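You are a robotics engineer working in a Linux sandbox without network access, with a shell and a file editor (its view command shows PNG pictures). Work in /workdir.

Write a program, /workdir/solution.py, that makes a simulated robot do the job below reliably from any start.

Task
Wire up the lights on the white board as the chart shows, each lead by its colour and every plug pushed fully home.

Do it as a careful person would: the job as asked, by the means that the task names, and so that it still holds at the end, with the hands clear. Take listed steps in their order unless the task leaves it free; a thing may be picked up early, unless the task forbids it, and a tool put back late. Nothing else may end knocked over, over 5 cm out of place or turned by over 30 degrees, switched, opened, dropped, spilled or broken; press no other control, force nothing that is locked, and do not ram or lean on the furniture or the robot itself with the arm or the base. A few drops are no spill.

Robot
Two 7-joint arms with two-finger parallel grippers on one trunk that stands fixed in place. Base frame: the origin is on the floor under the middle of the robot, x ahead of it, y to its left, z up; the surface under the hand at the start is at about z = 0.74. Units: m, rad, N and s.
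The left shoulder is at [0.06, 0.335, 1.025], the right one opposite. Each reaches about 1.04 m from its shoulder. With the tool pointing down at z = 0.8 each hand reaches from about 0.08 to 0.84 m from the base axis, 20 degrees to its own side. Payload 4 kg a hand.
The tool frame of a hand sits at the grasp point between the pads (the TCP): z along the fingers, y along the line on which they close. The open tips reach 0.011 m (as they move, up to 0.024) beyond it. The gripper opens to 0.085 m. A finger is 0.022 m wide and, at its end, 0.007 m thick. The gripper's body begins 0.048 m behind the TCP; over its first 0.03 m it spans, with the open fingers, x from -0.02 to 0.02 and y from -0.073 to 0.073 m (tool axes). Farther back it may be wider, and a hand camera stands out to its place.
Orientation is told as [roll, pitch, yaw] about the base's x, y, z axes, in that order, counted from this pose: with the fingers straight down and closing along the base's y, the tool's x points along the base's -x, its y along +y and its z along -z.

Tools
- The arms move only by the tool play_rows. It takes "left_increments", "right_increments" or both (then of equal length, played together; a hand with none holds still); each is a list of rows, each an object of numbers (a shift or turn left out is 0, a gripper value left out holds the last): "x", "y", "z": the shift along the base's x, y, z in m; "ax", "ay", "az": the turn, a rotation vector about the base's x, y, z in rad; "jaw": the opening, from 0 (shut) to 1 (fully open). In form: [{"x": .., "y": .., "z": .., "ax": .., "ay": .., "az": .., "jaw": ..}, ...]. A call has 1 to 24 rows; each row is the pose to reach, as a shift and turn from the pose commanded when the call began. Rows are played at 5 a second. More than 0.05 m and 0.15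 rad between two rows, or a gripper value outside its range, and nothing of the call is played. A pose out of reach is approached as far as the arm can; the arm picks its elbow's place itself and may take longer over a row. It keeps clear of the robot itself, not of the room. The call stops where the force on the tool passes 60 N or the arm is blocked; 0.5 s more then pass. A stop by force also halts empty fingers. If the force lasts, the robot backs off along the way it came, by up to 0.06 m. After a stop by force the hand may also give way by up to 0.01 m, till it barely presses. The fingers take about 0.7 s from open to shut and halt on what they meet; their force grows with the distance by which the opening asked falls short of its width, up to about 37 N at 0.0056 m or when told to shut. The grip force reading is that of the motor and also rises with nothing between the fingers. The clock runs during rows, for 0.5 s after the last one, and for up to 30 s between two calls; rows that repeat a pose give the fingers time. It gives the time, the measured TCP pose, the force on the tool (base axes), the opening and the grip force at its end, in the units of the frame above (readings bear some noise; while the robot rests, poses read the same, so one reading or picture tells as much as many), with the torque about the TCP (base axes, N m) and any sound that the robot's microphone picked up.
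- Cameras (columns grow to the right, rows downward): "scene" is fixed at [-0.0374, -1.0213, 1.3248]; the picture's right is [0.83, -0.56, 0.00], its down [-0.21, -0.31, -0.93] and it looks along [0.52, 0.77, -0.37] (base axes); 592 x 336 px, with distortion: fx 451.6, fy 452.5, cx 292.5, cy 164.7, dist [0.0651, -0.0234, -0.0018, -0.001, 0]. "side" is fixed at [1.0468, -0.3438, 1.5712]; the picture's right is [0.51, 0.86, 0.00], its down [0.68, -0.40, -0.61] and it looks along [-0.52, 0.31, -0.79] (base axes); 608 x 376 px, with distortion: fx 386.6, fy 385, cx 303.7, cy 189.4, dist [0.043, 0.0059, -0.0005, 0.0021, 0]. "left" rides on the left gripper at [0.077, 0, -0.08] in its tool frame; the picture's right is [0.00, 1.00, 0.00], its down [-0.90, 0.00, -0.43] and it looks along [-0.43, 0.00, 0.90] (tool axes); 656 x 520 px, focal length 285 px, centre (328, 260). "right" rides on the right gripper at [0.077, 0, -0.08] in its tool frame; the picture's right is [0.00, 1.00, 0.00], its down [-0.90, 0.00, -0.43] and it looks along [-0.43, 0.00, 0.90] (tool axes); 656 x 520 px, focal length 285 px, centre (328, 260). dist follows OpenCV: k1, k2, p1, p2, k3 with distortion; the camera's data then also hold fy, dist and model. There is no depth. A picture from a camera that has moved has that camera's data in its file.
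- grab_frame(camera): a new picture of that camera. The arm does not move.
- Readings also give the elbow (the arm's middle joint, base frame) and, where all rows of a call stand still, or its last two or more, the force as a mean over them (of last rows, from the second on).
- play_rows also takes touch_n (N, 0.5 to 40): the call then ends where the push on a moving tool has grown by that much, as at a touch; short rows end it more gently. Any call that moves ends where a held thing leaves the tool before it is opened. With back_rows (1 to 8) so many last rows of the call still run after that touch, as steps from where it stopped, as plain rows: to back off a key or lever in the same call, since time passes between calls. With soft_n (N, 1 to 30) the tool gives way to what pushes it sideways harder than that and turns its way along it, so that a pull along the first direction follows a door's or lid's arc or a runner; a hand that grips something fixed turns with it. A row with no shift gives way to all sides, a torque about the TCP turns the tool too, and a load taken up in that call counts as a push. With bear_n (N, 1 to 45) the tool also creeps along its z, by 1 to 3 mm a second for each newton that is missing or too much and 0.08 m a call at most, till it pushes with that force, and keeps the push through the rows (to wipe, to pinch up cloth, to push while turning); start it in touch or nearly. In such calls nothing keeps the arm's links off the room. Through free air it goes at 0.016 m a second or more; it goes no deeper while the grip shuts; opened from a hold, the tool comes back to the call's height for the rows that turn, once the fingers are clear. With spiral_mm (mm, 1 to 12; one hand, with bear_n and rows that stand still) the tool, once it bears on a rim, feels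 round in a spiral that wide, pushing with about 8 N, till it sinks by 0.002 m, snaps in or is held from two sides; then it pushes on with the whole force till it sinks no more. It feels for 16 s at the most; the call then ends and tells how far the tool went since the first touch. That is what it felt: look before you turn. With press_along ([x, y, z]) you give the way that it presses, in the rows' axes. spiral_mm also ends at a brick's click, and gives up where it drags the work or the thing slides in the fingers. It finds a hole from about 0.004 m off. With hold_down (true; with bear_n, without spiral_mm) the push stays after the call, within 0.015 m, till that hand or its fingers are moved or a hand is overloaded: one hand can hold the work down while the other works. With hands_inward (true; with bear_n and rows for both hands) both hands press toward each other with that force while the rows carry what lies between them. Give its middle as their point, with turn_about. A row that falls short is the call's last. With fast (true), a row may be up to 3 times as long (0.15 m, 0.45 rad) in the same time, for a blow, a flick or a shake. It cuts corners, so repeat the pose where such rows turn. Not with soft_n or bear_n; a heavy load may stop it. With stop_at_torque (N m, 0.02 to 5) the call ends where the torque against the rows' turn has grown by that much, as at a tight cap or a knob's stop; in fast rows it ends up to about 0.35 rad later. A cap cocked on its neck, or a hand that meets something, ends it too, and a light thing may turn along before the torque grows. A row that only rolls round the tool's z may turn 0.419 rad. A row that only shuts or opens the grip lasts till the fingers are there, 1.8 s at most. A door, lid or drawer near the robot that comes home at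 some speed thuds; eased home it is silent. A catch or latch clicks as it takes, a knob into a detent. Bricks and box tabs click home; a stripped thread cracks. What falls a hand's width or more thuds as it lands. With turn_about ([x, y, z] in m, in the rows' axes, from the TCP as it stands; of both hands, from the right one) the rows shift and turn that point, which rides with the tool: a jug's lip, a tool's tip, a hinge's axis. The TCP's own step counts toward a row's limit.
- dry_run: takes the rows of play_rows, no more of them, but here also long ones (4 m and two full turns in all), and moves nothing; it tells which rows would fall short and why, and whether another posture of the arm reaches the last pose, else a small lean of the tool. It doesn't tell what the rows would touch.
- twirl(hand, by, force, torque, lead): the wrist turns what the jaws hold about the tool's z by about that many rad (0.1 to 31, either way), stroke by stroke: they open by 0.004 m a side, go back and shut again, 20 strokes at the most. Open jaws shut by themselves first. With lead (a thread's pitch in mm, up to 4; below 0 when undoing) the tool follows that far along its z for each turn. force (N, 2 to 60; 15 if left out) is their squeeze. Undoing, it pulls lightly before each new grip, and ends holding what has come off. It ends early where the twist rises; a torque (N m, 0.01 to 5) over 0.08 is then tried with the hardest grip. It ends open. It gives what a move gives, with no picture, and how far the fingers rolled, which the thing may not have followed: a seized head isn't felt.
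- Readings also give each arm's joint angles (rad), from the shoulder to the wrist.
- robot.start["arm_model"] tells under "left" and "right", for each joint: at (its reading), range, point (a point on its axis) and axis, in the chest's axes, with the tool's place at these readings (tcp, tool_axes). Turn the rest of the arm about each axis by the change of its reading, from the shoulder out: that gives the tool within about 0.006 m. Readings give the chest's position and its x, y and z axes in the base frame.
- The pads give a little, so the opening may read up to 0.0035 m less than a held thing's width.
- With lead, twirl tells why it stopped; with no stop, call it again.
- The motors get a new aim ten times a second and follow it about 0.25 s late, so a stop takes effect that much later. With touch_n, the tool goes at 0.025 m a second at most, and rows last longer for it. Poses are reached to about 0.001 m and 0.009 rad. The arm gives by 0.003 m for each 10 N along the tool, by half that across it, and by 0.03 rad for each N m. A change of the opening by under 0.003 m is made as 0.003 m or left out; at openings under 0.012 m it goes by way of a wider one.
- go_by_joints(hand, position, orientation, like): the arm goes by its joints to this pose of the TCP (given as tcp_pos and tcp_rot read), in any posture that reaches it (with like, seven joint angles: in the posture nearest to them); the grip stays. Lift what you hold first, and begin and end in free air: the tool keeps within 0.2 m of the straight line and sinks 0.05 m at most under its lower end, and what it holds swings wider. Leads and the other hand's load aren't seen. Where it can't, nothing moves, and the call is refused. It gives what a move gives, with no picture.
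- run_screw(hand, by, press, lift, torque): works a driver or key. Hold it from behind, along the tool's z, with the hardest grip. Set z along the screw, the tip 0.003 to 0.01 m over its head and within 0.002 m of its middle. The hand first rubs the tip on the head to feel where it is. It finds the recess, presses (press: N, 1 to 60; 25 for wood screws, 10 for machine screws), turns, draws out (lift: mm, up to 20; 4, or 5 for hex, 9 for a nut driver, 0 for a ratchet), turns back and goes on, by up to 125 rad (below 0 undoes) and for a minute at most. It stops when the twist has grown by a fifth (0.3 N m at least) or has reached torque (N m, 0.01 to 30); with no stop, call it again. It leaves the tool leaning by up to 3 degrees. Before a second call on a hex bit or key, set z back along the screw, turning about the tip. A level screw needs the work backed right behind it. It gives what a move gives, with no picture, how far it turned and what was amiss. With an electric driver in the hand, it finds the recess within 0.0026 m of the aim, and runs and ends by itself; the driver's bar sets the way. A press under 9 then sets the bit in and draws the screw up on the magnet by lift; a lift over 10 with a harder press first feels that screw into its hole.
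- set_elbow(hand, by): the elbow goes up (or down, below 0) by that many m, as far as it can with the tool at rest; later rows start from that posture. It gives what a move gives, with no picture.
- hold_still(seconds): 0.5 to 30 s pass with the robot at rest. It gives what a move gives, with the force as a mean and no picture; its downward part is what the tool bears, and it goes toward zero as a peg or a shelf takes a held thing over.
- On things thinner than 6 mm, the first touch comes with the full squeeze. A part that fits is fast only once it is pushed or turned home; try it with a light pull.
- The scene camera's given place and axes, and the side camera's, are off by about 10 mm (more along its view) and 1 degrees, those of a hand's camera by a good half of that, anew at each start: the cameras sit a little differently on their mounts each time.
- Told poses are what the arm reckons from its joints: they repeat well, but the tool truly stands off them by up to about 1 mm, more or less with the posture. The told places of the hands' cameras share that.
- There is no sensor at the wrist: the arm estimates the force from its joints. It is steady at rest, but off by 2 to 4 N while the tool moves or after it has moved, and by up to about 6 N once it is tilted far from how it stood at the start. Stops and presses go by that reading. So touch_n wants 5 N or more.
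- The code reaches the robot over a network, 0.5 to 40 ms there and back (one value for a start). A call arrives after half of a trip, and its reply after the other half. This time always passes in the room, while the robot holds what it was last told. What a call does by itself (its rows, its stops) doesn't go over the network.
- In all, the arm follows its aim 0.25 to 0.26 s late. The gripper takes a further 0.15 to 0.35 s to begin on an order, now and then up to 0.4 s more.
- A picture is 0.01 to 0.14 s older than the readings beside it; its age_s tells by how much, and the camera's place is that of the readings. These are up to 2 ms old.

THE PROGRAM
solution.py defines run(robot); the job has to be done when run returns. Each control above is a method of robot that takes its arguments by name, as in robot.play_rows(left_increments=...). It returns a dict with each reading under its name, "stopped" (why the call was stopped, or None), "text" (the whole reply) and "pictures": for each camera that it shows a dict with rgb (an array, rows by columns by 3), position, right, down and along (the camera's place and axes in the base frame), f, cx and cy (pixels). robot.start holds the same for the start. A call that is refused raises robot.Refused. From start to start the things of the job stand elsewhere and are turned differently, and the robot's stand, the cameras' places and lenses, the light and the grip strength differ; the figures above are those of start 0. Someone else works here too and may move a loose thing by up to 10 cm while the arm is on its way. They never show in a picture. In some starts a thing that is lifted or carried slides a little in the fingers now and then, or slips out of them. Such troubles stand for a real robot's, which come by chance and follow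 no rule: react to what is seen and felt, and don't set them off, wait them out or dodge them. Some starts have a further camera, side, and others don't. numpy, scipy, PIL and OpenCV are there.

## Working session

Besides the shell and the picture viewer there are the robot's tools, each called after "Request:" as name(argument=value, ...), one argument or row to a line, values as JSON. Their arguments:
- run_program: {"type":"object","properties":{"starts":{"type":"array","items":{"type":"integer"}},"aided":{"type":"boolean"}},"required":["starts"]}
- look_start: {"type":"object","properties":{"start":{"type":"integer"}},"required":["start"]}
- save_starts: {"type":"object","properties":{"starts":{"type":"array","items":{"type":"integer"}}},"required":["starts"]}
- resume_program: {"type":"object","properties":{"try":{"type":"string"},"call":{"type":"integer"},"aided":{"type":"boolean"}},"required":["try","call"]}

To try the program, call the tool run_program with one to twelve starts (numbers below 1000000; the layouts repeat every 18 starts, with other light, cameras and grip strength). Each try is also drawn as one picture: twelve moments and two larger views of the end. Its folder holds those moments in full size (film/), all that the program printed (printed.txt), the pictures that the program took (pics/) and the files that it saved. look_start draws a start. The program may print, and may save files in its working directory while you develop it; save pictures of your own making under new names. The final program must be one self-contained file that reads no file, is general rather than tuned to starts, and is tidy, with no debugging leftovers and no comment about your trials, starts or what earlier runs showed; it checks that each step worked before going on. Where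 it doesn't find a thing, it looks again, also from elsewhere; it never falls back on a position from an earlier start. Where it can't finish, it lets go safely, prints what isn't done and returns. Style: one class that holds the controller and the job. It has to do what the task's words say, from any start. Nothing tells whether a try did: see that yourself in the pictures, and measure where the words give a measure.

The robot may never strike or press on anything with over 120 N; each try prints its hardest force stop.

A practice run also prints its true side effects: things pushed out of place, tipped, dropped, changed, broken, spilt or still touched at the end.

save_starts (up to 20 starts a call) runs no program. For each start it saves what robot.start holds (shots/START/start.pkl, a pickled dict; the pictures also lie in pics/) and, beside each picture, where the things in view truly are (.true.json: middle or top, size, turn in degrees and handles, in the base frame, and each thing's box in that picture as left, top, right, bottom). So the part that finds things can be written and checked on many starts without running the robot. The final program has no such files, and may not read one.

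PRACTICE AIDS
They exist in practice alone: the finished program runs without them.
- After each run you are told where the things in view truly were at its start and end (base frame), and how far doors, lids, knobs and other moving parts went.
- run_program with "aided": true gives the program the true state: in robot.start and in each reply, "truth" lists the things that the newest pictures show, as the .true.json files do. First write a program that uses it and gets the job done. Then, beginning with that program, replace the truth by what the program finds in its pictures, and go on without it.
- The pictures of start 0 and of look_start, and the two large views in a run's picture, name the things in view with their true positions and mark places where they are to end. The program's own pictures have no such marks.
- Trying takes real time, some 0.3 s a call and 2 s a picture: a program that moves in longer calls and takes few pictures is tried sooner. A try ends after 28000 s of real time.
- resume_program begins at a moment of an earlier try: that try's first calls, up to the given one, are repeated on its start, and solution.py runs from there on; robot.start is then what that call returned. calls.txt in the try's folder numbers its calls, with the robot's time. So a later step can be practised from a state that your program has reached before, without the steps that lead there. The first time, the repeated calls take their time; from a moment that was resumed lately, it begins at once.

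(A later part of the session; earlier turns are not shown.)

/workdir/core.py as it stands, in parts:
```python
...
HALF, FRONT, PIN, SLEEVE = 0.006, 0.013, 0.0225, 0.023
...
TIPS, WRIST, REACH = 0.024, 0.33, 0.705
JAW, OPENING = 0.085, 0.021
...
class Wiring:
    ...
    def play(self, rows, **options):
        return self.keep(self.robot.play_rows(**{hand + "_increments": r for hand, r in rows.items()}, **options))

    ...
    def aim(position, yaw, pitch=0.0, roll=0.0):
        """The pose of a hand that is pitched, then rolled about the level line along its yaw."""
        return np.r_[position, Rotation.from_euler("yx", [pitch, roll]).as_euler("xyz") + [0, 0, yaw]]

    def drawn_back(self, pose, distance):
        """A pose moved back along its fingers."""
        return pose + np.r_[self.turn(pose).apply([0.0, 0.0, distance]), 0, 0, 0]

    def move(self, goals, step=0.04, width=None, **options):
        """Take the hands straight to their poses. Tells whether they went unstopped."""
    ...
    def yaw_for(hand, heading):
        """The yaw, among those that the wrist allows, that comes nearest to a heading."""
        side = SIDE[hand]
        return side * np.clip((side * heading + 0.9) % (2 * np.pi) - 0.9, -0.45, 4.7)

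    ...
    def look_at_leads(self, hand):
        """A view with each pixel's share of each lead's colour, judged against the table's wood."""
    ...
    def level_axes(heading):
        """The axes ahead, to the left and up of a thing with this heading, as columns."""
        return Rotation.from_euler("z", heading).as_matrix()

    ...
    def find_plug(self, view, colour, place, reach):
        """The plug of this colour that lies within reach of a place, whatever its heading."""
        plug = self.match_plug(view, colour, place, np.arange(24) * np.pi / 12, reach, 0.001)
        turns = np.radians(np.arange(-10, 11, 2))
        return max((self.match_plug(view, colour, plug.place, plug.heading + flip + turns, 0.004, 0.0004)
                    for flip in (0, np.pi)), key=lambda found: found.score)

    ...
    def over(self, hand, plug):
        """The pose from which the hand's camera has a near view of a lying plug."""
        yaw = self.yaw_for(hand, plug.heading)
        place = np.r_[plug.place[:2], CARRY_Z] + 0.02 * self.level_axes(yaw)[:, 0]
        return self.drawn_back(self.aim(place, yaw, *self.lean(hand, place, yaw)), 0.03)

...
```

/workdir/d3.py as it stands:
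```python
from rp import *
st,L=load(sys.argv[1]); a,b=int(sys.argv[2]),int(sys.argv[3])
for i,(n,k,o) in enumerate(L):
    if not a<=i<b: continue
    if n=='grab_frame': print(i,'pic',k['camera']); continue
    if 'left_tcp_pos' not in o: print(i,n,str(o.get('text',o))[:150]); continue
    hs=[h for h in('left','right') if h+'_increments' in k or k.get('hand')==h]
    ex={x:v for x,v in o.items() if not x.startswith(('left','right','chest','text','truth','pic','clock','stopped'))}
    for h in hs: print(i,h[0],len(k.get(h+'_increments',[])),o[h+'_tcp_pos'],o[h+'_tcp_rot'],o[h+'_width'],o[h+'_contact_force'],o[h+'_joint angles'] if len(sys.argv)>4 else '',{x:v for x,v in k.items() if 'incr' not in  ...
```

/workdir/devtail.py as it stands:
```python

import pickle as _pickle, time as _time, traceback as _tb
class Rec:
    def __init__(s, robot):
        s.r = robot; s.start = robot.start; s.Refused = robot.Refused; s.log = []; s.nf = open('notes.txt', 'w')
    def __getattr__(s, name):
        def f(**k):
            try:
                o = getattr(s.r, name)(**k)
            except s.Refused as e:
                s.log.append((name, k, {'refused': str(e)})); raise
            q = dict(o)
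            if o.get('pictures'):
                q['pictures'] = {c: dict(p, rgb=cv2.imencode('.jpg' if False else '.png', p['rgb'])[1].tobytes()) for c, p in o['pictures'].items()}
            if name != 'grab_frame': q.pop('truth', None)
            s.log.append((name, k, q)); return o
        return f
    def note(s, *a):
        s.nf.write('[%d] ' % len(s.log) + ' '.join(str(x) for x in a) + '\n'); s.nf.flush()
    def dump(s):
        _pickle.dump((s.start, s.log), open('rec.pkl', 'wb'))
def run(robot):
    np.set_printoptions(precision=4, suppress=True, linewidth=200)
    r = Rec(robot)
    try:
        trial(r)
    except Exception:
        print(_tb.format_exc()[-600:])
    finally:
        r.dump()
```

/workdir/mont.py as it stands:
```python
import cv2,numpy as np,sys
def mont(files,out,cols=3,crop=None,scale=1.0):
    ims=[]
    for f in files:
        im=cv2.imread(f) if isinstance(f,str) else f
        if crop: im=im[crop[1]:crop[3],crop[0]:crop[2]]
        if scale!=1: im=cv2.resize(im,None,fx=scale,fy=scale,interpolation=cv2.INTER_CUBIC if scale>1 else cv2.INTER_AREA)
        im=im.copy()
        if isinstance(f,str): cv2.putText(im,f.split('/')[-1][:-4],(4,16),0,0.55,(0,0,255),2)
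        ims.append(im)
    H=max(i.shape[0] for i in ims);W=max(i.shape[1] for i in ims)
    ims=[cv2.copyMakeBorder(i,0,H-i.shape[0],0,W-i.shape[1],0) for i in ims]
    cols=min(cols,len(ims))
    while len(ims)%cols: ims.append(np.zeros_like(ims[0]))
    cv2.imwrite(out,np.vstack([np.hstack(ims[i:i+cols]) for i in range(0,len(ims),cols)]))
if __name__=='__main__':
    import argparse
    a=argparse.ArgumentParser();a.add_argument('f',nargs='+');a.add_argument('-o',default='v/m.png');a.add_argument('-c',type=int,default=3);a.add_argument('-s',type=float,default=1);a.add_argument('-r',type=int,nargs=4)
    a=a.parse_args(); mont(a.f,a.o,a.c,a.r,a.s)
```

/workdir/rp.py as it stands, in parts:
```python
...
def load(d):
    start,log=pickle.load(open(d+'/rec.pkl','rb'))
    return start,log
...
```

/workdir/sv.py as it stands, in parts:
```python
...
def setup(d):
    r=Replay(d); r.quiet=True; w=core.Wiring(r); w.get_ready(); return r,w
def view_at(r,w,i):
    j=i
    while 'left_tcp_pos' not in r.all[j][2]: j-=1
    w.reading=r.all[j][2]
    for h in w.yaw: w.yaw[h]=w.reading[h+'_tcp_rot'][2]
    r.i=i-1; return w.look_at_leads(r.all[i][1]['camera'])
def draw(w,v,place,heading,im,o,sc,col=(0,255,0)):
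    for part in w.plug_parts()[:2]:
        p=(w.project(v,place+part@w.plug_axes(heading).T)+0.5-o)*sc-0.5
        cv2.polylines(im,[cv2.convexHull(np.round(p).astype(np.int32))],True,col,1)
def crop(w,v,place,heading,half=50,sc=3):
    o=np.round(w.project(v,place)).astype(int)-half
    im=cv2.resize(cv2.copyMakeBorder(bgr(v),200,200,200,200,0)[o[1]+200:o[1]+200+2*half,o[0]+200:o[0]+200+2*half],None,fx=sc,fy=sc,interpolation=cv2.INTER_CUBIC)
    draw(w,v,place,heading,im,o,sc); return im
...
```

View /workdir/start0/pics/000_scene.png

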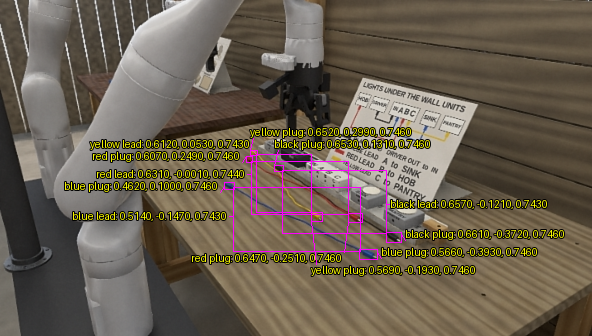

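Request:
run_program(
  starts=[2016,2021,2027,2033,2019,2024],
)

```text
start 2016: the program ran to its end; ended at 467 s after 417 calls; force stops 0; side effects: none; picture: runs/012_start2016/film.png
truly, at the start (base frame, m): black lead middle [0.657, -0.121, 0.743]; black plug middle [0.653, 0.131, 0.746], turned 40.0 degrees; black plug middle [0.661, -0.372, 0.746], turned -162.0 degrees; blue lead middle [0.514, -0.147, 0.743]; blue plug middle [0.462, 0.1, 0.746], turned -119.0 degrees; blue plug middle [0.566, -0.393, 0.746], turned -125.0 degrees; red lead middle [0.631, -0.001, 0.744]; red plug middle [0.607, 0.249, 0.746], turned 170.0 degrees; red plug middle [0.647, -0.251, 0.746], turned -14.0 degrees; yellow lead middle [0.612, 0.053, 0.743]; yellow plug middle [0.652, 0.299, 0.746], turned -131.0 degrees; yellow plug middle [0.569, -0.193, 0.746], turned -94.0 degrees
truly, at the end (base frame, m): black lead middle [0.541, 0.049, 0.754]; black plug middle [0.672, 0.105, 0.771], turned -46.0 degrees; black plug middle [0.672, 0.002, 0.771], turned 117.0 degrees; blue lead middle [0.546, -0.122, 0.754]; blue plug middle [0.672, -0.036, 0.771], turned -82.0 degrees; blue plug middle [0.672, -0.22, 0.771], turned 63.0 degrees; red lead middle [0.566, 0.087, 0.752]; red plug middle [0.672, 0.245, 0.771], turned -73.0 degrees; red plug middle [0.672, -0.074, 0.77], turned 179.0 degrees; yellow lead middle [0.551, -0.229, 0.753]; yellow plug middle [0.672, -0.112, 0.771], turned -90.0 degrees; yellow plug middle [0.672, -0.345, 0.771], turned -19.0 degrees
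All plugs are home.

start 2021: the program ran to its end; ended at 437 s after 384 calls; force stops 0; side effects: none; picture: runs/012_start2021/film.png
truly, at the start (base frame, m): black lead middle [0.603, 0.07, 0.744]; black plug middle [0.648, 0.317, 0.746], turned 30.0 degrees; black plug middle [0.552, -0.176, 0.746], turned -124.0 degrees; blue lead middle [0.604, 0.0, 0.744]; blue plug middle [0.617, 0.246, 0.746], turned -105.0 degrees; blue plug middle [0.632, -0.249, 0.746], turned 11.0 degrees; red lead middle [0.665, 0.141, 0.743]; red plug middle [0.654, 0.393, 0.746], turned -166.0 degrees; red plug middle [0.677, -0.11, 0.746], turned 116.0 degrees; yellow lead middle [0.605, 0.071, 0.743]; yellow plug middle [0.597, 0.32, 0.746], turned 140.0 degrees; yellow plug middle [0.594, -0.178, 0.746], turned 102.0 degrees
truly, at the end (base frame, m): black lead middle [0.591, 0.2, 0.754]; black plug middle [0.722, 0.255, 0.771], turned -156.0 degrees; black plug middle [0.722, 0.152, 0.771], turned -89.0 degrees; blue lead middle [0.596, 0.028, 0.754]; blue plug middle [0.722, 0.114, 0.771], turned 140.0 degrees; blue plug middle [0.722, -0.07, 0.771], turned 61.0 degrees; red lead middle [0.616, 0.237, 0.753]; red plug middle [0.722, 0.395, 0.771], turned 178.0 degrees; red plug middle [0.722, 0.076, 0.771], turned -90.0 degrees; yellow lead middle [0.601, -0.079, 0.753]; yellow plug middle [0.722, 0.038, 0.771], turned -97.0 degrees; yellow plug middle [0.722, -0.195, 0.771], turned 22.0 degrees
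All plugs are home.

start 2027: the program ran to its end; ended at 467 s after 415 calls; force stops 0; side effects: none; picture: runs/012_start2027/film.png
truly, at the start (base frame, m): black lead middle [0.558, -0.101, 0.743]; black plug middle [0.554, 0.144, 0.748], turned -161.0 degrees; black plug middle [0.527, -0.349, 0.746], turned -13.0 degrees; blue lead middle [0.476, 0.004, 0.743]; blue plug middle [0.486, 0.255, 0.746], turned -133.0 degrees; blue plug middle [0.466, -0.248, 0.746], turned -139.0 degrees; red lead middle [0.534, -0.032, 0.744]; red plug middle [0.545, 0.218, 0.746], turned 100.0 degrees; red plug middle [0.507, -0.278, 0.746], turned -108.0 degrees; yellow lead middle [0.555, 0.073, 0.744]; yellow plug middle [0.602, 0.318, 0.746], turned -107.0 degrees; yellow plug middle [0.495, -0.169, 0.746], turned -152.0 degrees
truly, at the end (base frame, m): black lead middle [0.527, 0.088, 0.752]; black plug middle [0.622, 0.155, 0.771], turned -86.0 degrees; black plug middle [0.622, 0.052, 0.771], turned -79.0 degrees; blue lead middle [0.496, -0.072, 0.754]; blue plug middle [0.622, 0.014, 0.771], turned -136.0 degrees; blue plug middle [0.622, -0.17, 0.771], turned -83.0 degrees; red lead middle [0.515, 0.137, 0.754]; red plug middle [0.622, 0.295, 0.771], turned -92.0 degrees; red plug middle [0.622, -0.024, 0.771], turned -65.0 degrees; yellow lead middle [0.561, -0.109, 0.757]; yellow plug middle [0.622, -0.062, 0.771], turned -153.0 degrees; yellow plug middle [0.622, -0.294, 0.771], turned -94.0 degrees; wiring chart middle [0.874, -0.117, 0.873], turned -89.0 degrees
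All plugs are home.

start 2033: the program ran to its end; ended at 621 s after 557 calls; force stops 0; side effects: none; picture: runs/012_start2033/film.png
truly, at the start (base frame, m): black lead middle [0.557, -0.019, 0.745]; black plug middle [0.563, 0.232, 0.747], turned -93.0 degrees; black plug middle [0.549, -0.271, 0.746], turned 23.0 degrees; blue lead middle [0.546, -0.09, 0.743]; blue plug middle [0.478, 0.152, 0.746], turned -119.0 degrees; blue plug middle [0.614, -0.332, 0.746], turned -87.0 degrees; red lead middle [0.579, 0.062, 0.744]; red plug middle [0.589, 0.312, 0.746], turned 0.0 degrees; red plug middle [0.547, -0.184, 0.746], turned -107.0 degrees; yellow lead middle [0.573, 0.058, 0.744]; yellow plug middle [0.541, 0.307, 0.746], turned 9.0 degrees; yellow plug middle [0.607, -0.19, 0.746], turned -159.0 degrees
truly, at the end (base frame, m): black lead middle [0.567, 0.086, 0.761]; black plug middle [0.621, 0.204, 0.771], turned 124.0 degrees; black plug middle [0.622, 0.102, 0.771], turned -105.0 degrees; blue lead middle [0.53, -0.005, 0.755]; blue plug middle [0.622, 0.064, 0.771], turned 3.0 degrees; blue plug middle [0.622, -0.12, 0.771], turned -143.0 degrees; red lead middle [0.534, 0.158, 0.76]; red plug middle [0.622, 0.345, 0.771], turned -142.0 degrees; red plug middle [0.622, 0.026, 0.771], turned -19.0 degrees; yellow lead middle [0.543, -0.074, 0.755]; yellow plug middle [0.622, -0.012, 0.771], turned -25.0 degrees; yellow plug middle [0.622, -0.245, 0.771], turned 48.0 degrees
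All plugs are home.

start 2019: the program ran to its end; ended at 446 s after 387 calls; force stops 0; side effects: none; picture: runs/012_start2019/film.png
truly, at the start (base frame, m): black lead middle [0.564, -0.15, 0.743]; black plug middle [0.554, 0.102, 0.746], turned 66.0 degrees; black plug middle [0.572, -0.402, 0.746], turned 121.0 degrees; blue lead middle [0.466, -0.071, 0.743]; blue plug middle [0.419, 0.177, 0.746], turned -120.0 degrees; blue plug middle [0.513, -0.318, 0.746], turned -126.0 degrees; red lead middle [0.586, 0.011, 0.743]; red plug middle [0.586, 0.258, 0.746], turned -72.0 degrees; red plug middle [0.585, -0.236, 0.746], turned 14.0 degrees; yellow lead middle [0.597, 0.086, 0.744]; yellow plug middle [0.608, 0.338, 0.746], turned 97.0 degrees; yellow plug middle [0.586, -0.165, 0.746], turned 164.0 degrees
truly, at the end (base frame, m): black lead middle [0.491, 0.05, 0.754]; black plug middle [0.622, 0.105, 0.771], turned 177.0 degrees; black plug middle [0.622, 0.002, 0.771], turned -106.0 degrees; blue lead middle [0.496, -0.122, 0.754]; blue plug middle [0.622, -0.036, 0.771], turned 50.0 degrees; blue plug middle [0.622, -0.22, 0.771], turned -34.0 degrees; red lead middle [0.516, 0.087, 0.753]; red plug middle [0.622, 0.245, 0.771], turned 163.0 degrees; red plug middle [0.622, -0.074, 0.771], turned -40.0 degrees; yellow lead middle [0.501, -0.229, 0.753]; yellow plug middle [0.622, -0.112, 0.771], turned -91.0 degrees; yellow plug middle [0.622, -0.345, 0.771], turned -111.0 degrees
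All plugs are home.

start 2024: the program ran to its end; ended at 456 s after 383 calls; force stops 0; side effects: none; picture: runs/012_start2024/film.png
truly, at the start (base frame, m): black lead middle [0.658, 0.043, 0.743]; black plug middle [0.663, 0.295, 0.746], turned -25.0 degrees; black plug middle [0.653, -0.208, 0.746], turned -151.0 degrees; blue lead middle [0.551, 0.135, 0.743]; blue plug middle [0.589, 0.384, 0.746], turned -139.0 degrees; blue plug middle [0.512, -0.114, 0.746], turned -146.0 degrees; red lead middle [0.679, 0.183, 0.743]; red plug middle [0.673, 0.434, 0.746], turned -135.0 degrees; red plug middle [0.685, -0.069, 0.746], turned -88.0 degrees; yellow lead middle [0.577, 0.064, 0.743]; yellow plug middle [0.622, 0.311, 0.746], turned -130.0 degrees; yellow plug middle [0.532, -0.184, 0.746], turned -56.0 degrees
truly, at the end (base frame, m): black lead middle [0.591, 0.201, 0.754]; black plug middle [0.722, 0.255, 0.771], turned 140.0 degrees; black plug middle [0.722, 0.152, 0.771], turned -90.0 degrees; blue lead middle [0.596, 0.028, 0.754]; blue plug middle [0.722, 0.114, 0.771], turned 152.0 degrees; blue plug middle [0.722, -0.07, 0.771], turned 174.0 degrees; red lead middle [0.616, 0.237, 0.753]; red plug middle [0.722, 0.395, 0.771], turned -110.0 degrees; red plug middle [0.722, 0.076, 0.771], turned -91.0 degrees; yellow lead middle [0.601, -0.078, 0.753]; yellow plug middle [0.722, 0.038, 0.771], turned -89.0 degrees; yellow plug middle [0.722, -0.195, 0.771], turned -10.0 degrees
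All plugs are home.
```

```bash
cd /workdir && ls shots | head -40; ls shots/1; ls shots/1/pics; ls runs | tail
```

```text
0
1
10
11
12
13
14
15
16
17
18
19
2
20
21
22
23
24
25
26
27
28
29
3
30
31
32
33
34
35
36
37
4
5
6
7
8
9
pics
start.pkl
000_left.json
000_left.png
000_left.true.json
000_right.json
000_right.png
000_right.true.json
000_scene.json
000_scene.png
000_scene.true.json
000_side.json
000_side.png
000_side.true.json
011_start1009
011_start1010
011_start1011
011_start1012
012_start2016
012_start2019
012_start2021
012_start2024
012_start2027
012_start2033
```

```bash
cd /workdir && python an.py 012 2>&1 | cut -c1-200; python - <<'E'
import cv2,glob,json,numpy as np
from mont import mont
ims=[]
for s in range(18):
    f=f'shots/{s}/pics/000_scene.png'
    im=cv2.imread(f); t=json.load(open(f[:-4]+'.true.json'))
    t=t if isinstance(t,list) else t.get('things',t)
    b=[x for x in t if 'chart' in x['name']]
    if b:
        l,tp,r,bt=[int(v) for v in b[0]['box']]
    else: l,tp,r,bt=300,50,520,230
    c=im[max(tp-5,0):bt+5,max(l-5,0):r+5]
    c=cv2.resize(c,(330,300),interpolation=cv2.INTER_CUBIC); cv2.putText(c,str(s),(3,16),0,0.6,(0,0,255),2); ims.append(c)
mont(ims,'v/m.png',6)
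E
```

```text
== runs/012_start2016 8 surveys
   101 grip right red [ 0.0029  0.0 0.15 ['False', '0.0126']
   125 grip left yellow [ 0.002 0.0 -0.2 ['True', '0.0129']
   155 grip left black [ 0.003  0.0 -0.2 ['True', '0.0126']
   161 grip right black [ 0.002 0.0 0.35 ['True', '0.0129']
   386 seat OUT 0.86 -0.0014 -0.0008
   397 seat OUT 0.86 -0.0014 -0.0008
== runs/012_start2019 7 surveys
   125 grip left yellow [ 0.002 0.0 -0.3 ['True', '0.0133']
== runs/012_start2021 7 surveys
   300 seat OUT 0.88 -0.0014 -0.0
   364 seat OUT 0.9 -0.0014 -0.0
== runs/012_start2024 7 surveys
   245 seat OUT 0.84 -0.0014 -0.0004
   363 seat OUT 0.87 -0.0014 -0.0004
== runs/012_start2027 8 surveys
   155 grip left yellow [ 0.003 0.0 -0.25 ['True', '0.0129']
== runs/012_start2033 11 surveys
   71 grip right blue [ 0.0029 0.0 0.35 ['True', '0.0129']
   257 grip left yellow [ 0.007 0.0 0.0 ['False', '0.0']
   362 seat OUT 0.84 -0.0014 0.0004
   call 123 play_rows stopped in row 7 (left hand): the force on the tool changed by as much as was asked; the commanded pose now lies on the row's line, as far along as the tool got None None
   call 132 play_rows stopped in row 7 (left hand): the force on the tool changed by as much as was asked; the commanded pose now lies on the row's line, as far along as the tool got None None
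   call 141 play_rows stopped in row 8 (left hand): the force on the tool changed by as much as was asked; the commanded pose now lies on the row's line, as far along as the tool got None None
   call 161 play_rows stopped in row 7 (left hand): the force on the tool changed by as much as was asked; the commanded pose now lies on the row's line, as far along as the tool got None None
   call 170 play_rows stopped in row 7 (left hand): the force on the tool changed by as much as was asked; the commanded pose now lies on the row's line, as far along as the tool got None None
   call 179 play_rows stopped in row 8 (left hand): the force on the tool changed by as much as was asked; the commanded pose now lies on the row's line, as far along as the tool got None None
   call 199 play_rows stopped in row 8 (left hand): the force on the tool changed by as much as was asked; the commanded pose now lies on the row's line, as far along as the tool got None None
   call 208 play_rows stopped in row 7 (left hand): the force on the tool changed by as much as was asked; the commanded pose now lies on the row's line, as far along as the tool got None None
   call 217 play_rows stopped in row 7 (left hand): the force on the tool changed by as much as was asked; the commanded pose now lies on the row's line, as far along as the tool got None None
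   call 237 play_rows stopped in row 8 (left hand): the force on the tool changed by as much as was asked; the commanded pose now lies on the row's line, as far along as the tool got None None
   call 246 play_rows stopped in row 7 (left hand): the force on the tool changed by as much as was asked; the commanded pose now lies on the row's line, as far along as the tool got None None
   call 255 play_rows stopped in row 8 (left hand): the force on the tool changed by as much as was asked; the commanded pose now lies on the row's line, as far along as the tool got None None
   call 276 play_rows stopped in row 8 (left hand): the force on the tool changed by as much as was asked; the commanded pose now lies on the row's line, as far along as the tool got None None
   call 285 play_rows stopped in row 6 (left hand): the force on the tool changed by as much as was asked; the commanded pose now lies on the row's line, as far along as the tool got None None
   call 294 play_rows stopped in row 8 (left hand): the force on the tool changed by as much as was asked; the commanded pose now lies on the row's line, as far along as the tool got None None
```

View /workdir/runs/012_start2033/film.png

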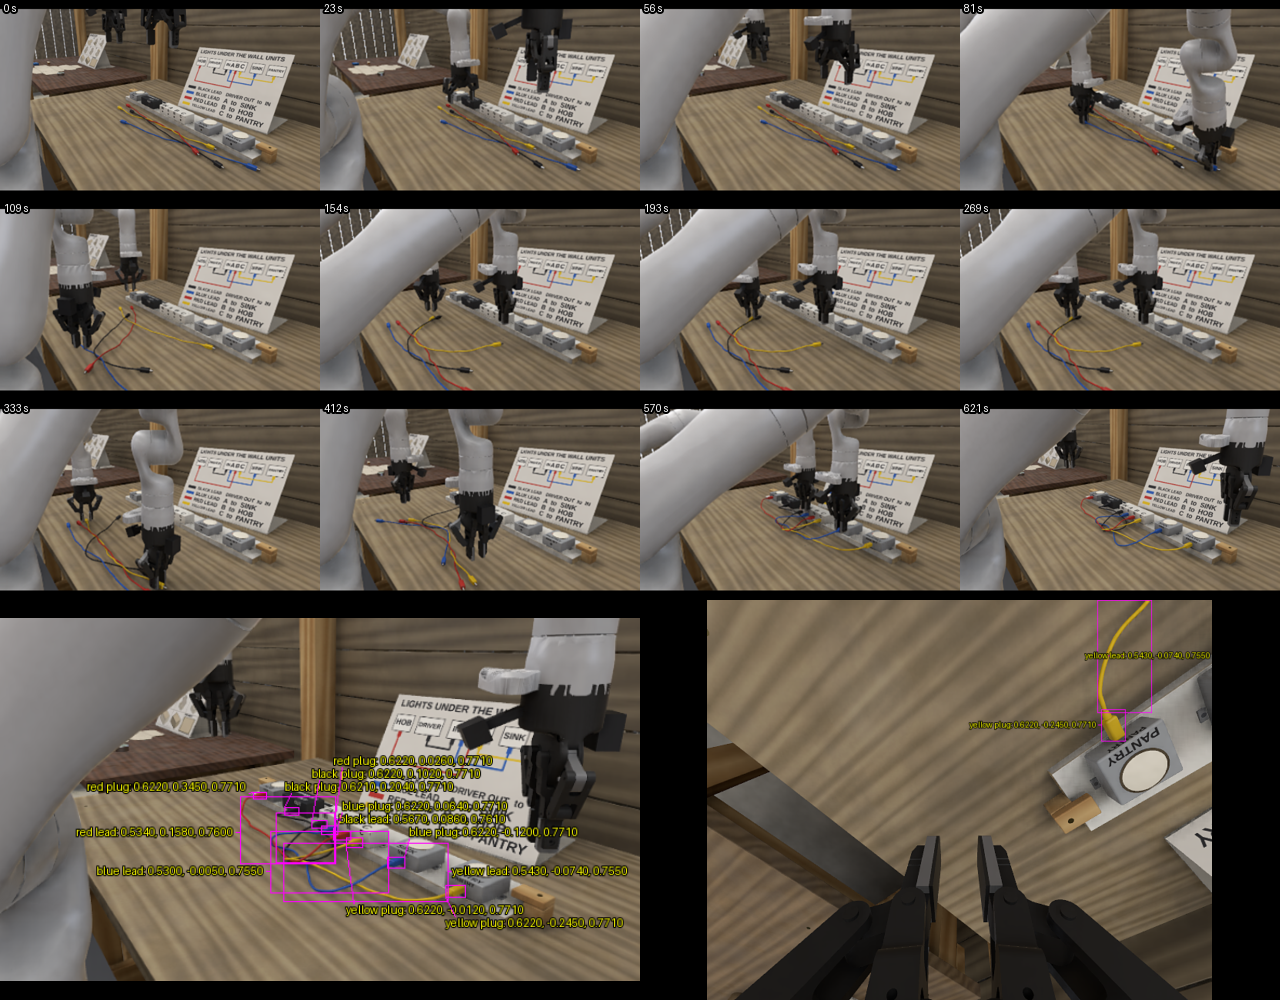

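```bash
cd /workdir && sed -n 1,75p runs/012_start2033/notes.txt | cut -c1-230; python d3.py runs/012_start2033 117 135 | cut -c1-170
```

```text
[24] cal left [ 0.6352  0.0258 -0.0011] [-0.0018  0.001  -0.0062  0.0077  0.005  -0.0077] 7 28 0.33
[47] cal right [0.6345 0.0262 0.0011] [ 0.0001 -0.0035  0.0023 -0.0064  0.0045  0.003 ] 7 28 0.28
[58] SURVEY {'black': (3, [0.82, 0.82]), 'blue': (2, [0.87, 0.84]), 'red': (3, [0.84, 0.76]), 'yellow': (4, [0.84, 0.82])} [] []
[61] near left blue 0.9 [0.4794 0.1515 0.746 ] 1.83 [-0.0006  0.0002  0.    ]
[65] grip left blue [ 0.0029 -0.     -0.02  ] 0.0 0.0 True 0.0119
[67] near right blue 0.88 [ 0.6137 -0.3316  0.746 ] -1.31 [-0.0006  0.      0.    ]
[71] grip right blue [ 0.0029  0.     -0.0255] 0.0 0.35 True 0.0129
[88] SURVEY {'black': (3, [0.76, 0.83]), 'blue': (3, [0.88, 0.88]), 'red': (2, [0.83, 0.88]), 'yellow': (2, [0.83, 0.82])} ['blue'] []
[91] near left red 0.9 [0.5887 0.2768 0.746 ] 1.24 [-0.0002  0.      0.    ]
[95] grip left red [ 0.0031  0.     -0.0207] 0.0 -0.05 True 0.0119
[97] near right red 0.9 [ 0.2519 -0.0774  0.746 ] -2.51 [-0.0002 -0.0004  0.    ]
[101] grip right red [ 0.0037  0.     -0.0197] 0.0 0.0 True 0.0119
[118] SURVEY {'black': (7, [0.78, 0.83]), 'blue': (2, [0.88, 0.88]), 'red': (2, [0.86, 0.87]), 'yellow': (3, [0.74, 0.83])} ['blue', 'red'] []
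[121] near left yellow 0.74 [0.459 0.212 0.746] 0.68 [0.0002 0.0004 0.    ]
[130] near left yellow 0.76 [0.458  0.2124 0.746 ] 0.63 [-0.001   0.0004  0.    ]
[139] near left yellow 0.78 [0.4586 0.2124 0.746 ] 0.63 [0.0006 0.     0.    ]
[156] SURVEY {'black': (5, [0.81, 0.82]), 'blue': (2, [0.88, 0.88]), 'red': (2, [0.85, 0.86]), 'yellow': (3, [0.78, 0.83])} ['blue', 'red'] []
[159] near left yellow 0.78 [0.458 0.212 0.746] 0.63 [-0.0004  0.      0.    ]
[168] near left yellow 0.77 [0.4582 0.212  0.746 ] 0.63 [0.0002 0.     0.    ]
[177] near left yellow 0.76 [0.4582 0.2124 0.746 ] 0.63 [0.     0.0004 0.    ]
[194] SURVEY {'black': (6, [0.81, 0.82]), 'blue': (2, [0.88, 0.88]), 'red': (2, [0.85, 0.87]), 'yellow': (3, [0.78, 0.83])} ['blue', 'red'] []
[197] near left yellow 0.77 [0.4584 0.2122 0.746 ] 0.63 [-0.0004 -0.0006  0.    ]
[206] near left yellow 0.77 [0.4584 0.2122 0.746 ] 0.63 [0. 0. 0.]
[215] near left yellow 0.76 [0.4584 0.2122 0.746 ] 0.63 [0. 0. 0.]
[232] SURVEY {'black': (6, [0.81, 0.83]), 'blue': (2, [0.88, 0.88]), 'red': (2, [0.86, 0.87]), 'yellow': (3, [0.79, 0.83])} ['blue', 'red'] []
[235] near left yellow 0.77 [0.4582 0.212  0.746 ] 0.63 [-0.0002 -0.0004  0.    ]
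[244] near left yellow 0.77 [0.4582 0.2128 0.746 ] 0.63 [0.     0.0008 0.    ]
[253] near left yellow 0.77 [0.4582 0.2122 0.746 ] 0.63 [ 0.     -0.0006  0.    ]
[257] grip left yellow [ 0.0076  0.     -0.03  ] 0.0 0.0 False 0.0
[271] SURVEY {'black': (5, [0.82, 0.82]), 'blue': (2, [0.88, 0.89]), 'red': (2, [0.86, 0.87]), 'yellow': (3, [0.81, 0.83])} ['blue', 'red'] []
[274] near left yellow 0.81 [0.4572 0.2148 0.746 ] 0.65 [0.0002 0.     0.    ]
[283] near left yellow 0.81 [0.4566 0.2148 0.746 ] 0.65 [-0.0006  0.      0.    ]
[292] near left yellow 0.81 [0.4564 0.2148 0.746 ] 0.68 [-0.0002  0.      0.    ]
[296] grip left yellow [ 0.0083  0.     -0.0273] 0.0 0.0 False 0.0119
[298] near right yellow 0.89 [ 0.5299 -0.1159  0.746 ] -0.33 [0.0002 0.     0.    ]
[302] grip right yellow [ 0.0032  0.     -0.0194] 0.0 0.0 True 0.0119
[319] SURVEY {'black': (5, [0.8, 0.81]), 'blue': (2, [0.88, 0.89]), 'red': (2, [0.86, 0.86]), 'yellow': (3, [0.83, 0.84])} ['blue', 'red', 'yellow'] []
[322] near left black 0.89 [0.4846 0.2059 0.746 ] 0.63 [-0.0006 -0.0012  0.    ]
[326] grip left black [ 0.0021  0.     -0.02  ] -0.0 0.0 True 0.0119
[328] near right black 0.89 [ 0.3694 -0.1747  0.746 ] -0.89 [0.0002 0.0002 0.    ]
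[332] grip right black [ 0.0033 -0.     -0.0193] -0.05 0.0 True 0.0119
[338] push right 0.0055 11.2  
[339] push right 0.0042 15.6  
[340] push right 0.0003 15.9 snap 
[341] push right 0.0001 21.2  
[348] seat IN 0.84 -0.0006 -0.0
[353] push left 0.0051 11.6  
[354] push left 0.0003 10.8 snap 
[355] push left 0.0003 18.7  
[362] seat OUT 0.84 -0.0014 0.0004
[373] SURVEY {'blue': (3, [0.89, 0.87]), 'red': (2, [0.85, 0.86]), 'yellow': (4, [0.82, 0.84])} ['blue', 'red', 'yellow'] ['IN', 'OUT']
[376] near left yellow 0.88 [0.3853 0.246  0.746 ] 2.22 [-0.0002  0.0004  0.    ]
[380] grip left yellow [ 0.0032  0.     -0.0198] -0.0 0.0 True 0.0119
[382] near right yellow 0.89 [ 0.3612 -0.2221  0.746 ] -1.73 [-0.0006  0.0002  0.    ]
[386] grip right yellow [ 0.0034 -0.     -0.0195] -0.0 0.0 True 0.0119
[392] push left 0.0055 10.6  
[393] push left 0.0004 9.7 snap 
[394] push left 0.0004 16.3  
[395] push left 0.0001 22.2  
[402] seat C 0.88 0.0006 0.0
[407] push right 0.0057 13.5  
[408] push right 0.0011 11.7 snap 
[409] push right 0.0011 19.5  
[416] seat PANTRY 0.83 0.001 0.0004
[427] SURVEY {'blue': (3, [0.88, 0.86]), 'red': (2, [0.78, 0.85])} ['blue', 'red', 'yellow'] ['IN', 'OUT', 'C', 'PANTRY']
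[430] near left red 0.83 [0.3687 0.2339 0.746 ] 1.94 [-0.0004  0.0004  0.    ]
[434] grip left red [ 0.0032  0.     -0.0237] -0.0 0.0 False 0.0119
[436] near right red 0.9 [ 0.3436 -0.2177  0.746 ] -2.39 [0.     0.0006 0.    ]
[440] grip right red [ 0.0033 -0.     -0.0193] -0.0 0.0 True 0.0119
[446] push right 0.0062 11.1  
[447] push right 0.0052 15.6  
[448] push right 0.0011 17.6 snap 
[449] push right 0.0009 23.4  
[456] seat B 0.9 0.0002 0.0004
[461] push left 0.0053 9.2  
117 pic right
118 l 7 [0.4739, 0.2233, 0.845] [0.002, -0.003, 0.688] 0.0208 [0.8, 0.6, 1.4]     143.7
118 r 7 [0.5487, -0.1218, 0.8447] [-0.005, 0.004, -0.33] 0.0208 [0.1, 1.2, -0.9]     143.7
120 pic left
121 l 2 [0.457, 0.2097, 0.8099] [-0.002, 0.002, 0.677] 0.0208 [1.3, 1.0, 0.6]     145.8
122 l 1 [0.4563, 0.2108, 0.7864] [0.0, 0.003, 0.677] 0.0208 [0.4, -0.8, 2.1]     146.6
123 l 7 [0.457, 0.2103, 0.7759] [0.0, -0.002, 0.684] 0.0208 [1.0, 0.7, 2.7]  {'touch_n': 8} stopped in row 7 (left hand): the force on the tool changed by as much as was 
124 l 2 [0.4571, 0.2103, 0.7759] [0.0, -0.002, 0.684] 0.0208 [1.1, 1.1, 2.6]     149.6
125 l 1 [0.4576, 0.21, 0.8007] [0.0, -0.002, 0.684] 0.0208 [1.1, -0.2, -0.2]     150.4
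126 l 2 [0.4567, 0.2105, 0.8552] [0.0, -0.002, 0.686] 0.0208 [1.6, -0.9, 0.6]     151.5
127 l 1 [0.4745, 0.2247, 0.8445] [0.0, 0.0, 0.684] 0.0208 [0.9, 0.0, 2.1]     152.2
129 pic left
130 l 2 [0.4566, 0.2093, 0.8051] [0.002, 0.0, 0.628] 0.0208 [0.9, 0.6, 0.9]     154.4
131 l 1 [0.4549, 0.2111, 0.7836] [-0.002, 0.002, 0.623] 0.0208 [0.4, 0.1, 2.2]     155.1
132 l 8 [0.4557, 0.2108, 0.7761] [-0.003, 0.0, 0.628] 0.0208 [0.6, -0.2, 2.1]  {'touch_n': 8} stopped in row 7 (left hand): the force on the tool changed by as much as wa
133 l 2 [0.4557, 0.2108, 0.7761] [-0.003, 0.002, 0.628] 0.0208 [0.5, -0.3, 2.3]     157.9
134 l 1 [0.4558, 0.2113, 0.8009] [-0.003, 0.0, 0.63] 0.0208 [1.2, -0.2, -1.3]     158.8
```

View /workdir/v/m.png

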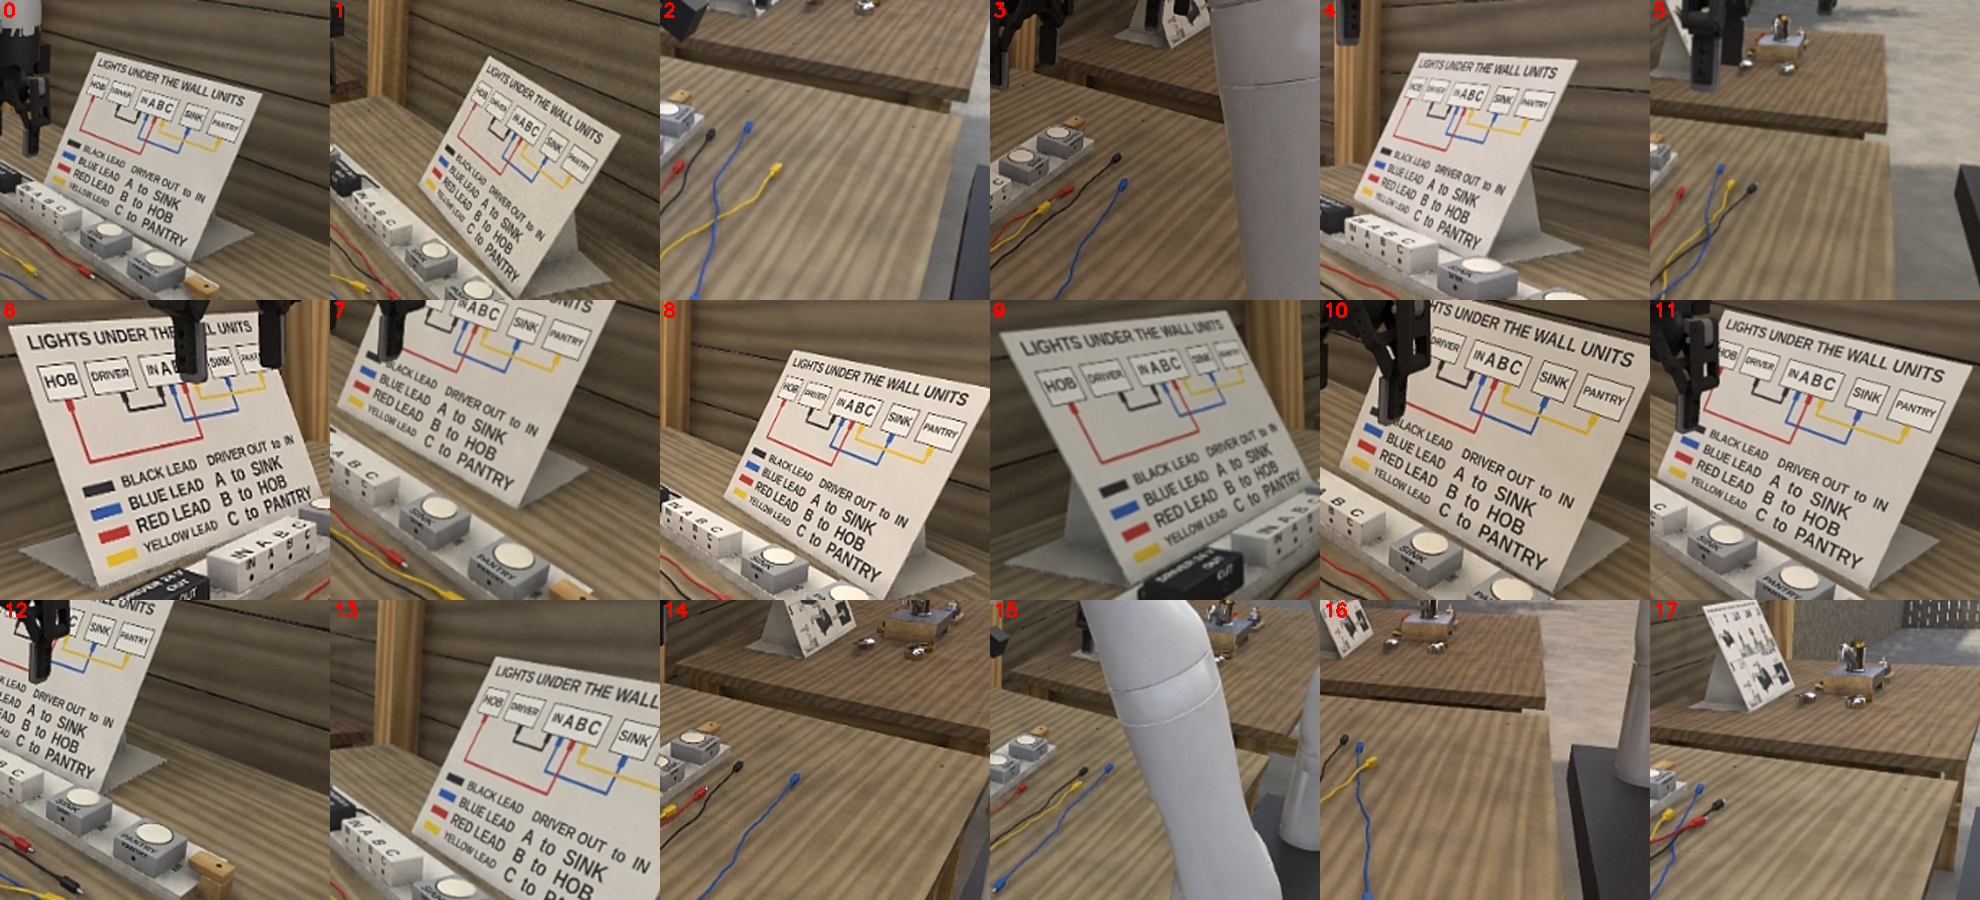

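```bash
cd /workdir && sed -i 's/w.plug_axes/w.level_axes/' sv.py && python - <<'E'
import cv2,glob
from mont import mont
fs=[f'shots/{s}/pics/000_scene.png' for s in (2,3,5,14,15,16,17)]
mont([cv2.imread(f)[:260,:330] for f in fs],'v/m2.png',4,None,1.4)
from sv import *
r,w=setup('runs/012_start2033')
ims=[]
for i,p,h in((120,[0.459,0.212,0.746],0.68),(252,[0.4582,0.2122,0.746],0.63),(291,[0.4564,0.2148,0.746],0.68)):
    v=view_at(r,w,i); ims.append(crop(w,v,np.array(p),h,100,2))
mont(ims,'v/m.png',3)
E
```

```text
(no output)
```

View /workdir/v/m.png

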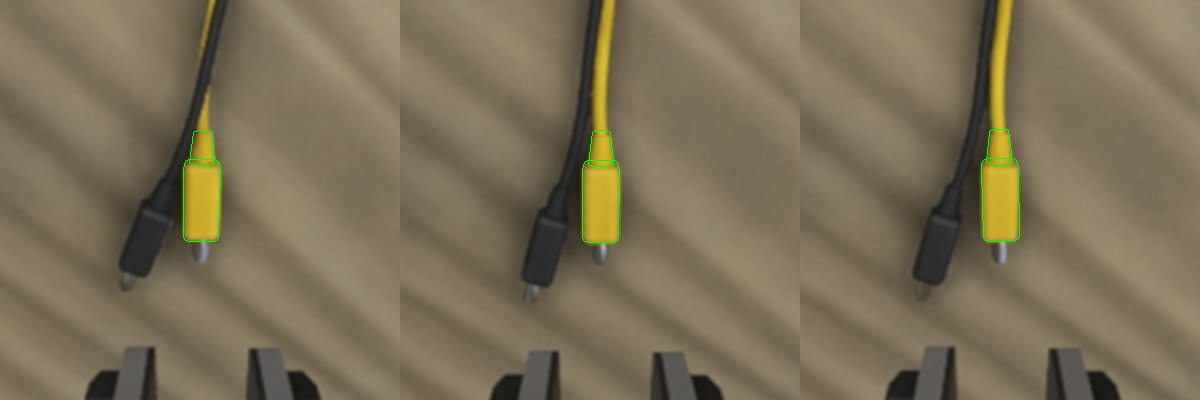

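View /workdir/v/m2.png

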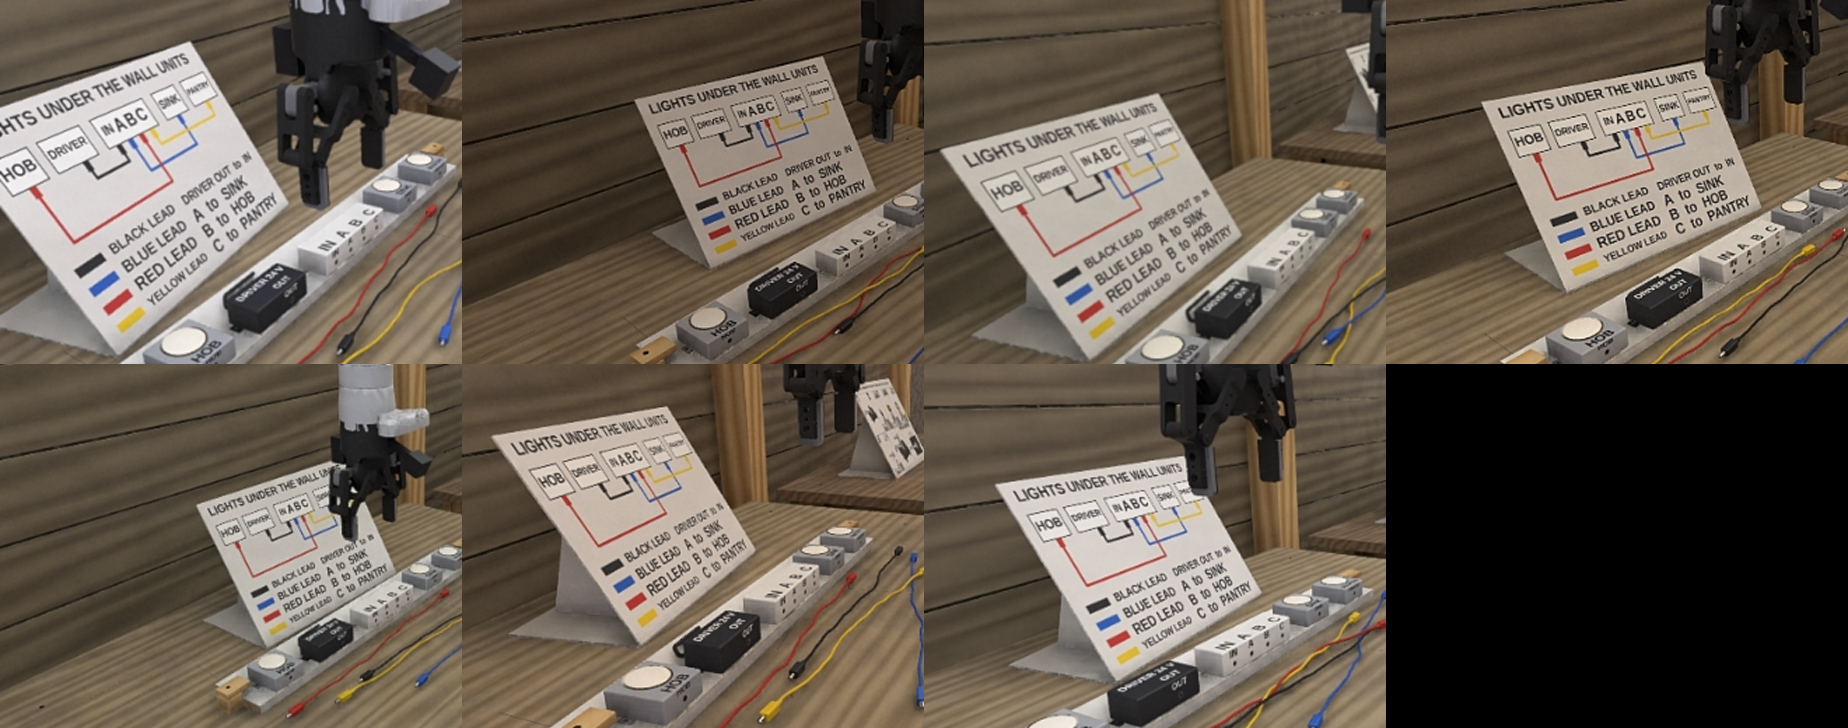

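```bash
cd /workdir && grep -n "" runs/012_start2033/calls.txt | sed -n 119,124p | cut -c1-160; cat > t_drag.py <<'E'

def trial(r):
    w = Wiring(r)
    w.board = {'left': np.array([0.6352,0.0258,-0.0011]), 'right': np.array([0.6345,0.0262,0.0011])}
    w.mount = {'left': np.array([-0.0018,0.001,-0.0062,0.0077,0.005,-0.0077]), 'right': np.array([0.0001,-0.0035,0.0023,-0.0064,0.0045,0.003])}
    hand='left'
    plug = w.find_plug(w.look_at_leads(hand), 'yellow', np.array([0.459,0.212,0.746]), 0.025)
    for way in ([0,0.035,0],[0.035,0,0],[-0.035,0,0],[0,-0.02,0]):
        d = w.level_axes(plug.heading) @ way
        yaw = w.yaw_for(hand, plug.heading)
        pose = w.drawn_back(w.aim(plug.place, yaw), TIPS+HALF)
        w.move({hand: w.drawn_back(pose, 0.012)}, width=0.0)
        w.move({hand: w.drawn_back(pose, -0.004)}, step=0.0025, touch_n=5)
        z0=w.pose(hand)[:3]
        o=w.play({hand: [dict(zip('xyz', map(float, d*(i+1)/10))) for i in range(10)]}, bear_n=6)
        print(z0, w.pose(hand)[:3], o[hand+'_contact_force'], o['stopped'])
        w.move({hand: w.drawn_back(w.pose(hand), 0.025)})
        w.move({hand: w.over(hand, plug)}, width=OPENING)
        new = w.find_plug(w.look_at_leads(hand), 'yellow', plug.place, 0.05)
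        print(way, w.level_axes(plug.heading).T@(new.place-plug.place), round(new.heading-plug.heading,2), round(new.score,2))
        plug=new
E
cat core.py devtail.py t_drag.py > solution.py
```

```text
119:119 143.7 s play_rows
120:120 144.7 s hold_still
121:121 144.8 s grab_frame
122:122 145.8 s play_rows
123:123 146.6 s play_rows
124:124 148.6 s play_rows
```

Request:
resume_program(
  try="012_start2033",
  call=120,
)

```text
start 2033: the program ran to its end; ended at 181 s after 30 calls; force stops 0; side effects: none; picture: runs/013_start2033/film.png
truly, at the start (base frame, m): black lead middle [0.557, -0.019, 0.745]; black plug middle [0.563, 0.232, 0.747], turned -93.0 degrees; black plug middle [0.549, -0.271, 0.746], turned 23.0 degrees; blue lead middle [0.546, -0.09, 0.743]; blue plug middle [0.478, 0.152, 0.746], turned -119.0 degrees; blue plug middle [0.614, -0.332, 0.746], turned -87.0 degrees; red lead middle [0.579, 0.062, 0.744]; red plug middle [0.589, 0.312, 0.746], turned 0.0 degrees; red plug middle [0.547, -0.184, 0.746], turned -107.0 degrees; yellow lead middle [0.573, 0.058, 0.744]; yellow plug middle [0.541, 0.307, 0.746], turned 9.0 degrees; yellow plug middle [0.607, -0.19, 0.746], turned -159.0 degrees
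truly, at the end (base frame, m): black lead middle [0.34, 0.04, 0.744]; black plug middle [0.485, 0.21, 0.746], turned -139.0 degrees; black plug middle [0.369, -0.175, 0.746], turned 105.0 degrees; blue lead middle [0.288, -0.001, 0.744]; blue plug middle [0.294, 0.249, 0.746], turned 70.0 degrees; blue plug middle [0.293, -0.252, 0.746], turned 137.0 degrees; red lead middle [0.331, -0.001, 0.745]; red plug middle [0.333, 0.249, 0.746], turned -84.0 degrees; red plug middle [0.33, -0.251, 0.746], turned -141.0 degrees; yellow lead middle [0.389, 0.028, 0.744]; yellow plug middle [0.459, 0.217, 0.746], turned 80.0 degrees; yellow plug middle [0.53, -0.116, 0.746], turned -106.0 degrees; wiring chart middle [0.905, -0.018, 0.873], turned -82.0 degrees
[0.4587 0.2118 0.7761] [0.436  0.2392 0.7708] [1.6, -1.2, 1.1] None
[0, 0.035, 0] [-0.0003  0.0085  0.    ] -0.03 0.74
[0.4536 0.2182 0.7758] [0.4813 0.2398 0.7761] [-2.5, -1.0, 7.3] None
[0.035, 0, 0] [0.0136 0.0005 0.    ] 0.1 0.8
[0.4636 0.227  0.7758] [0.4384 0.2031 0.776 ] [1.2, 1.7, 6.5] None
[-0.035, 0, 0] [-0.0103  0.0001  0.    ] -0.03 0.76
[0.4568 0.219  0.776 ] [0.4696 0.2053 0.7761] [-2.3, 1.6, 5.5] None
[0, -0.02, 0] [ 0.0003 -0.0048  0.    ] -0.03 0.84
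```

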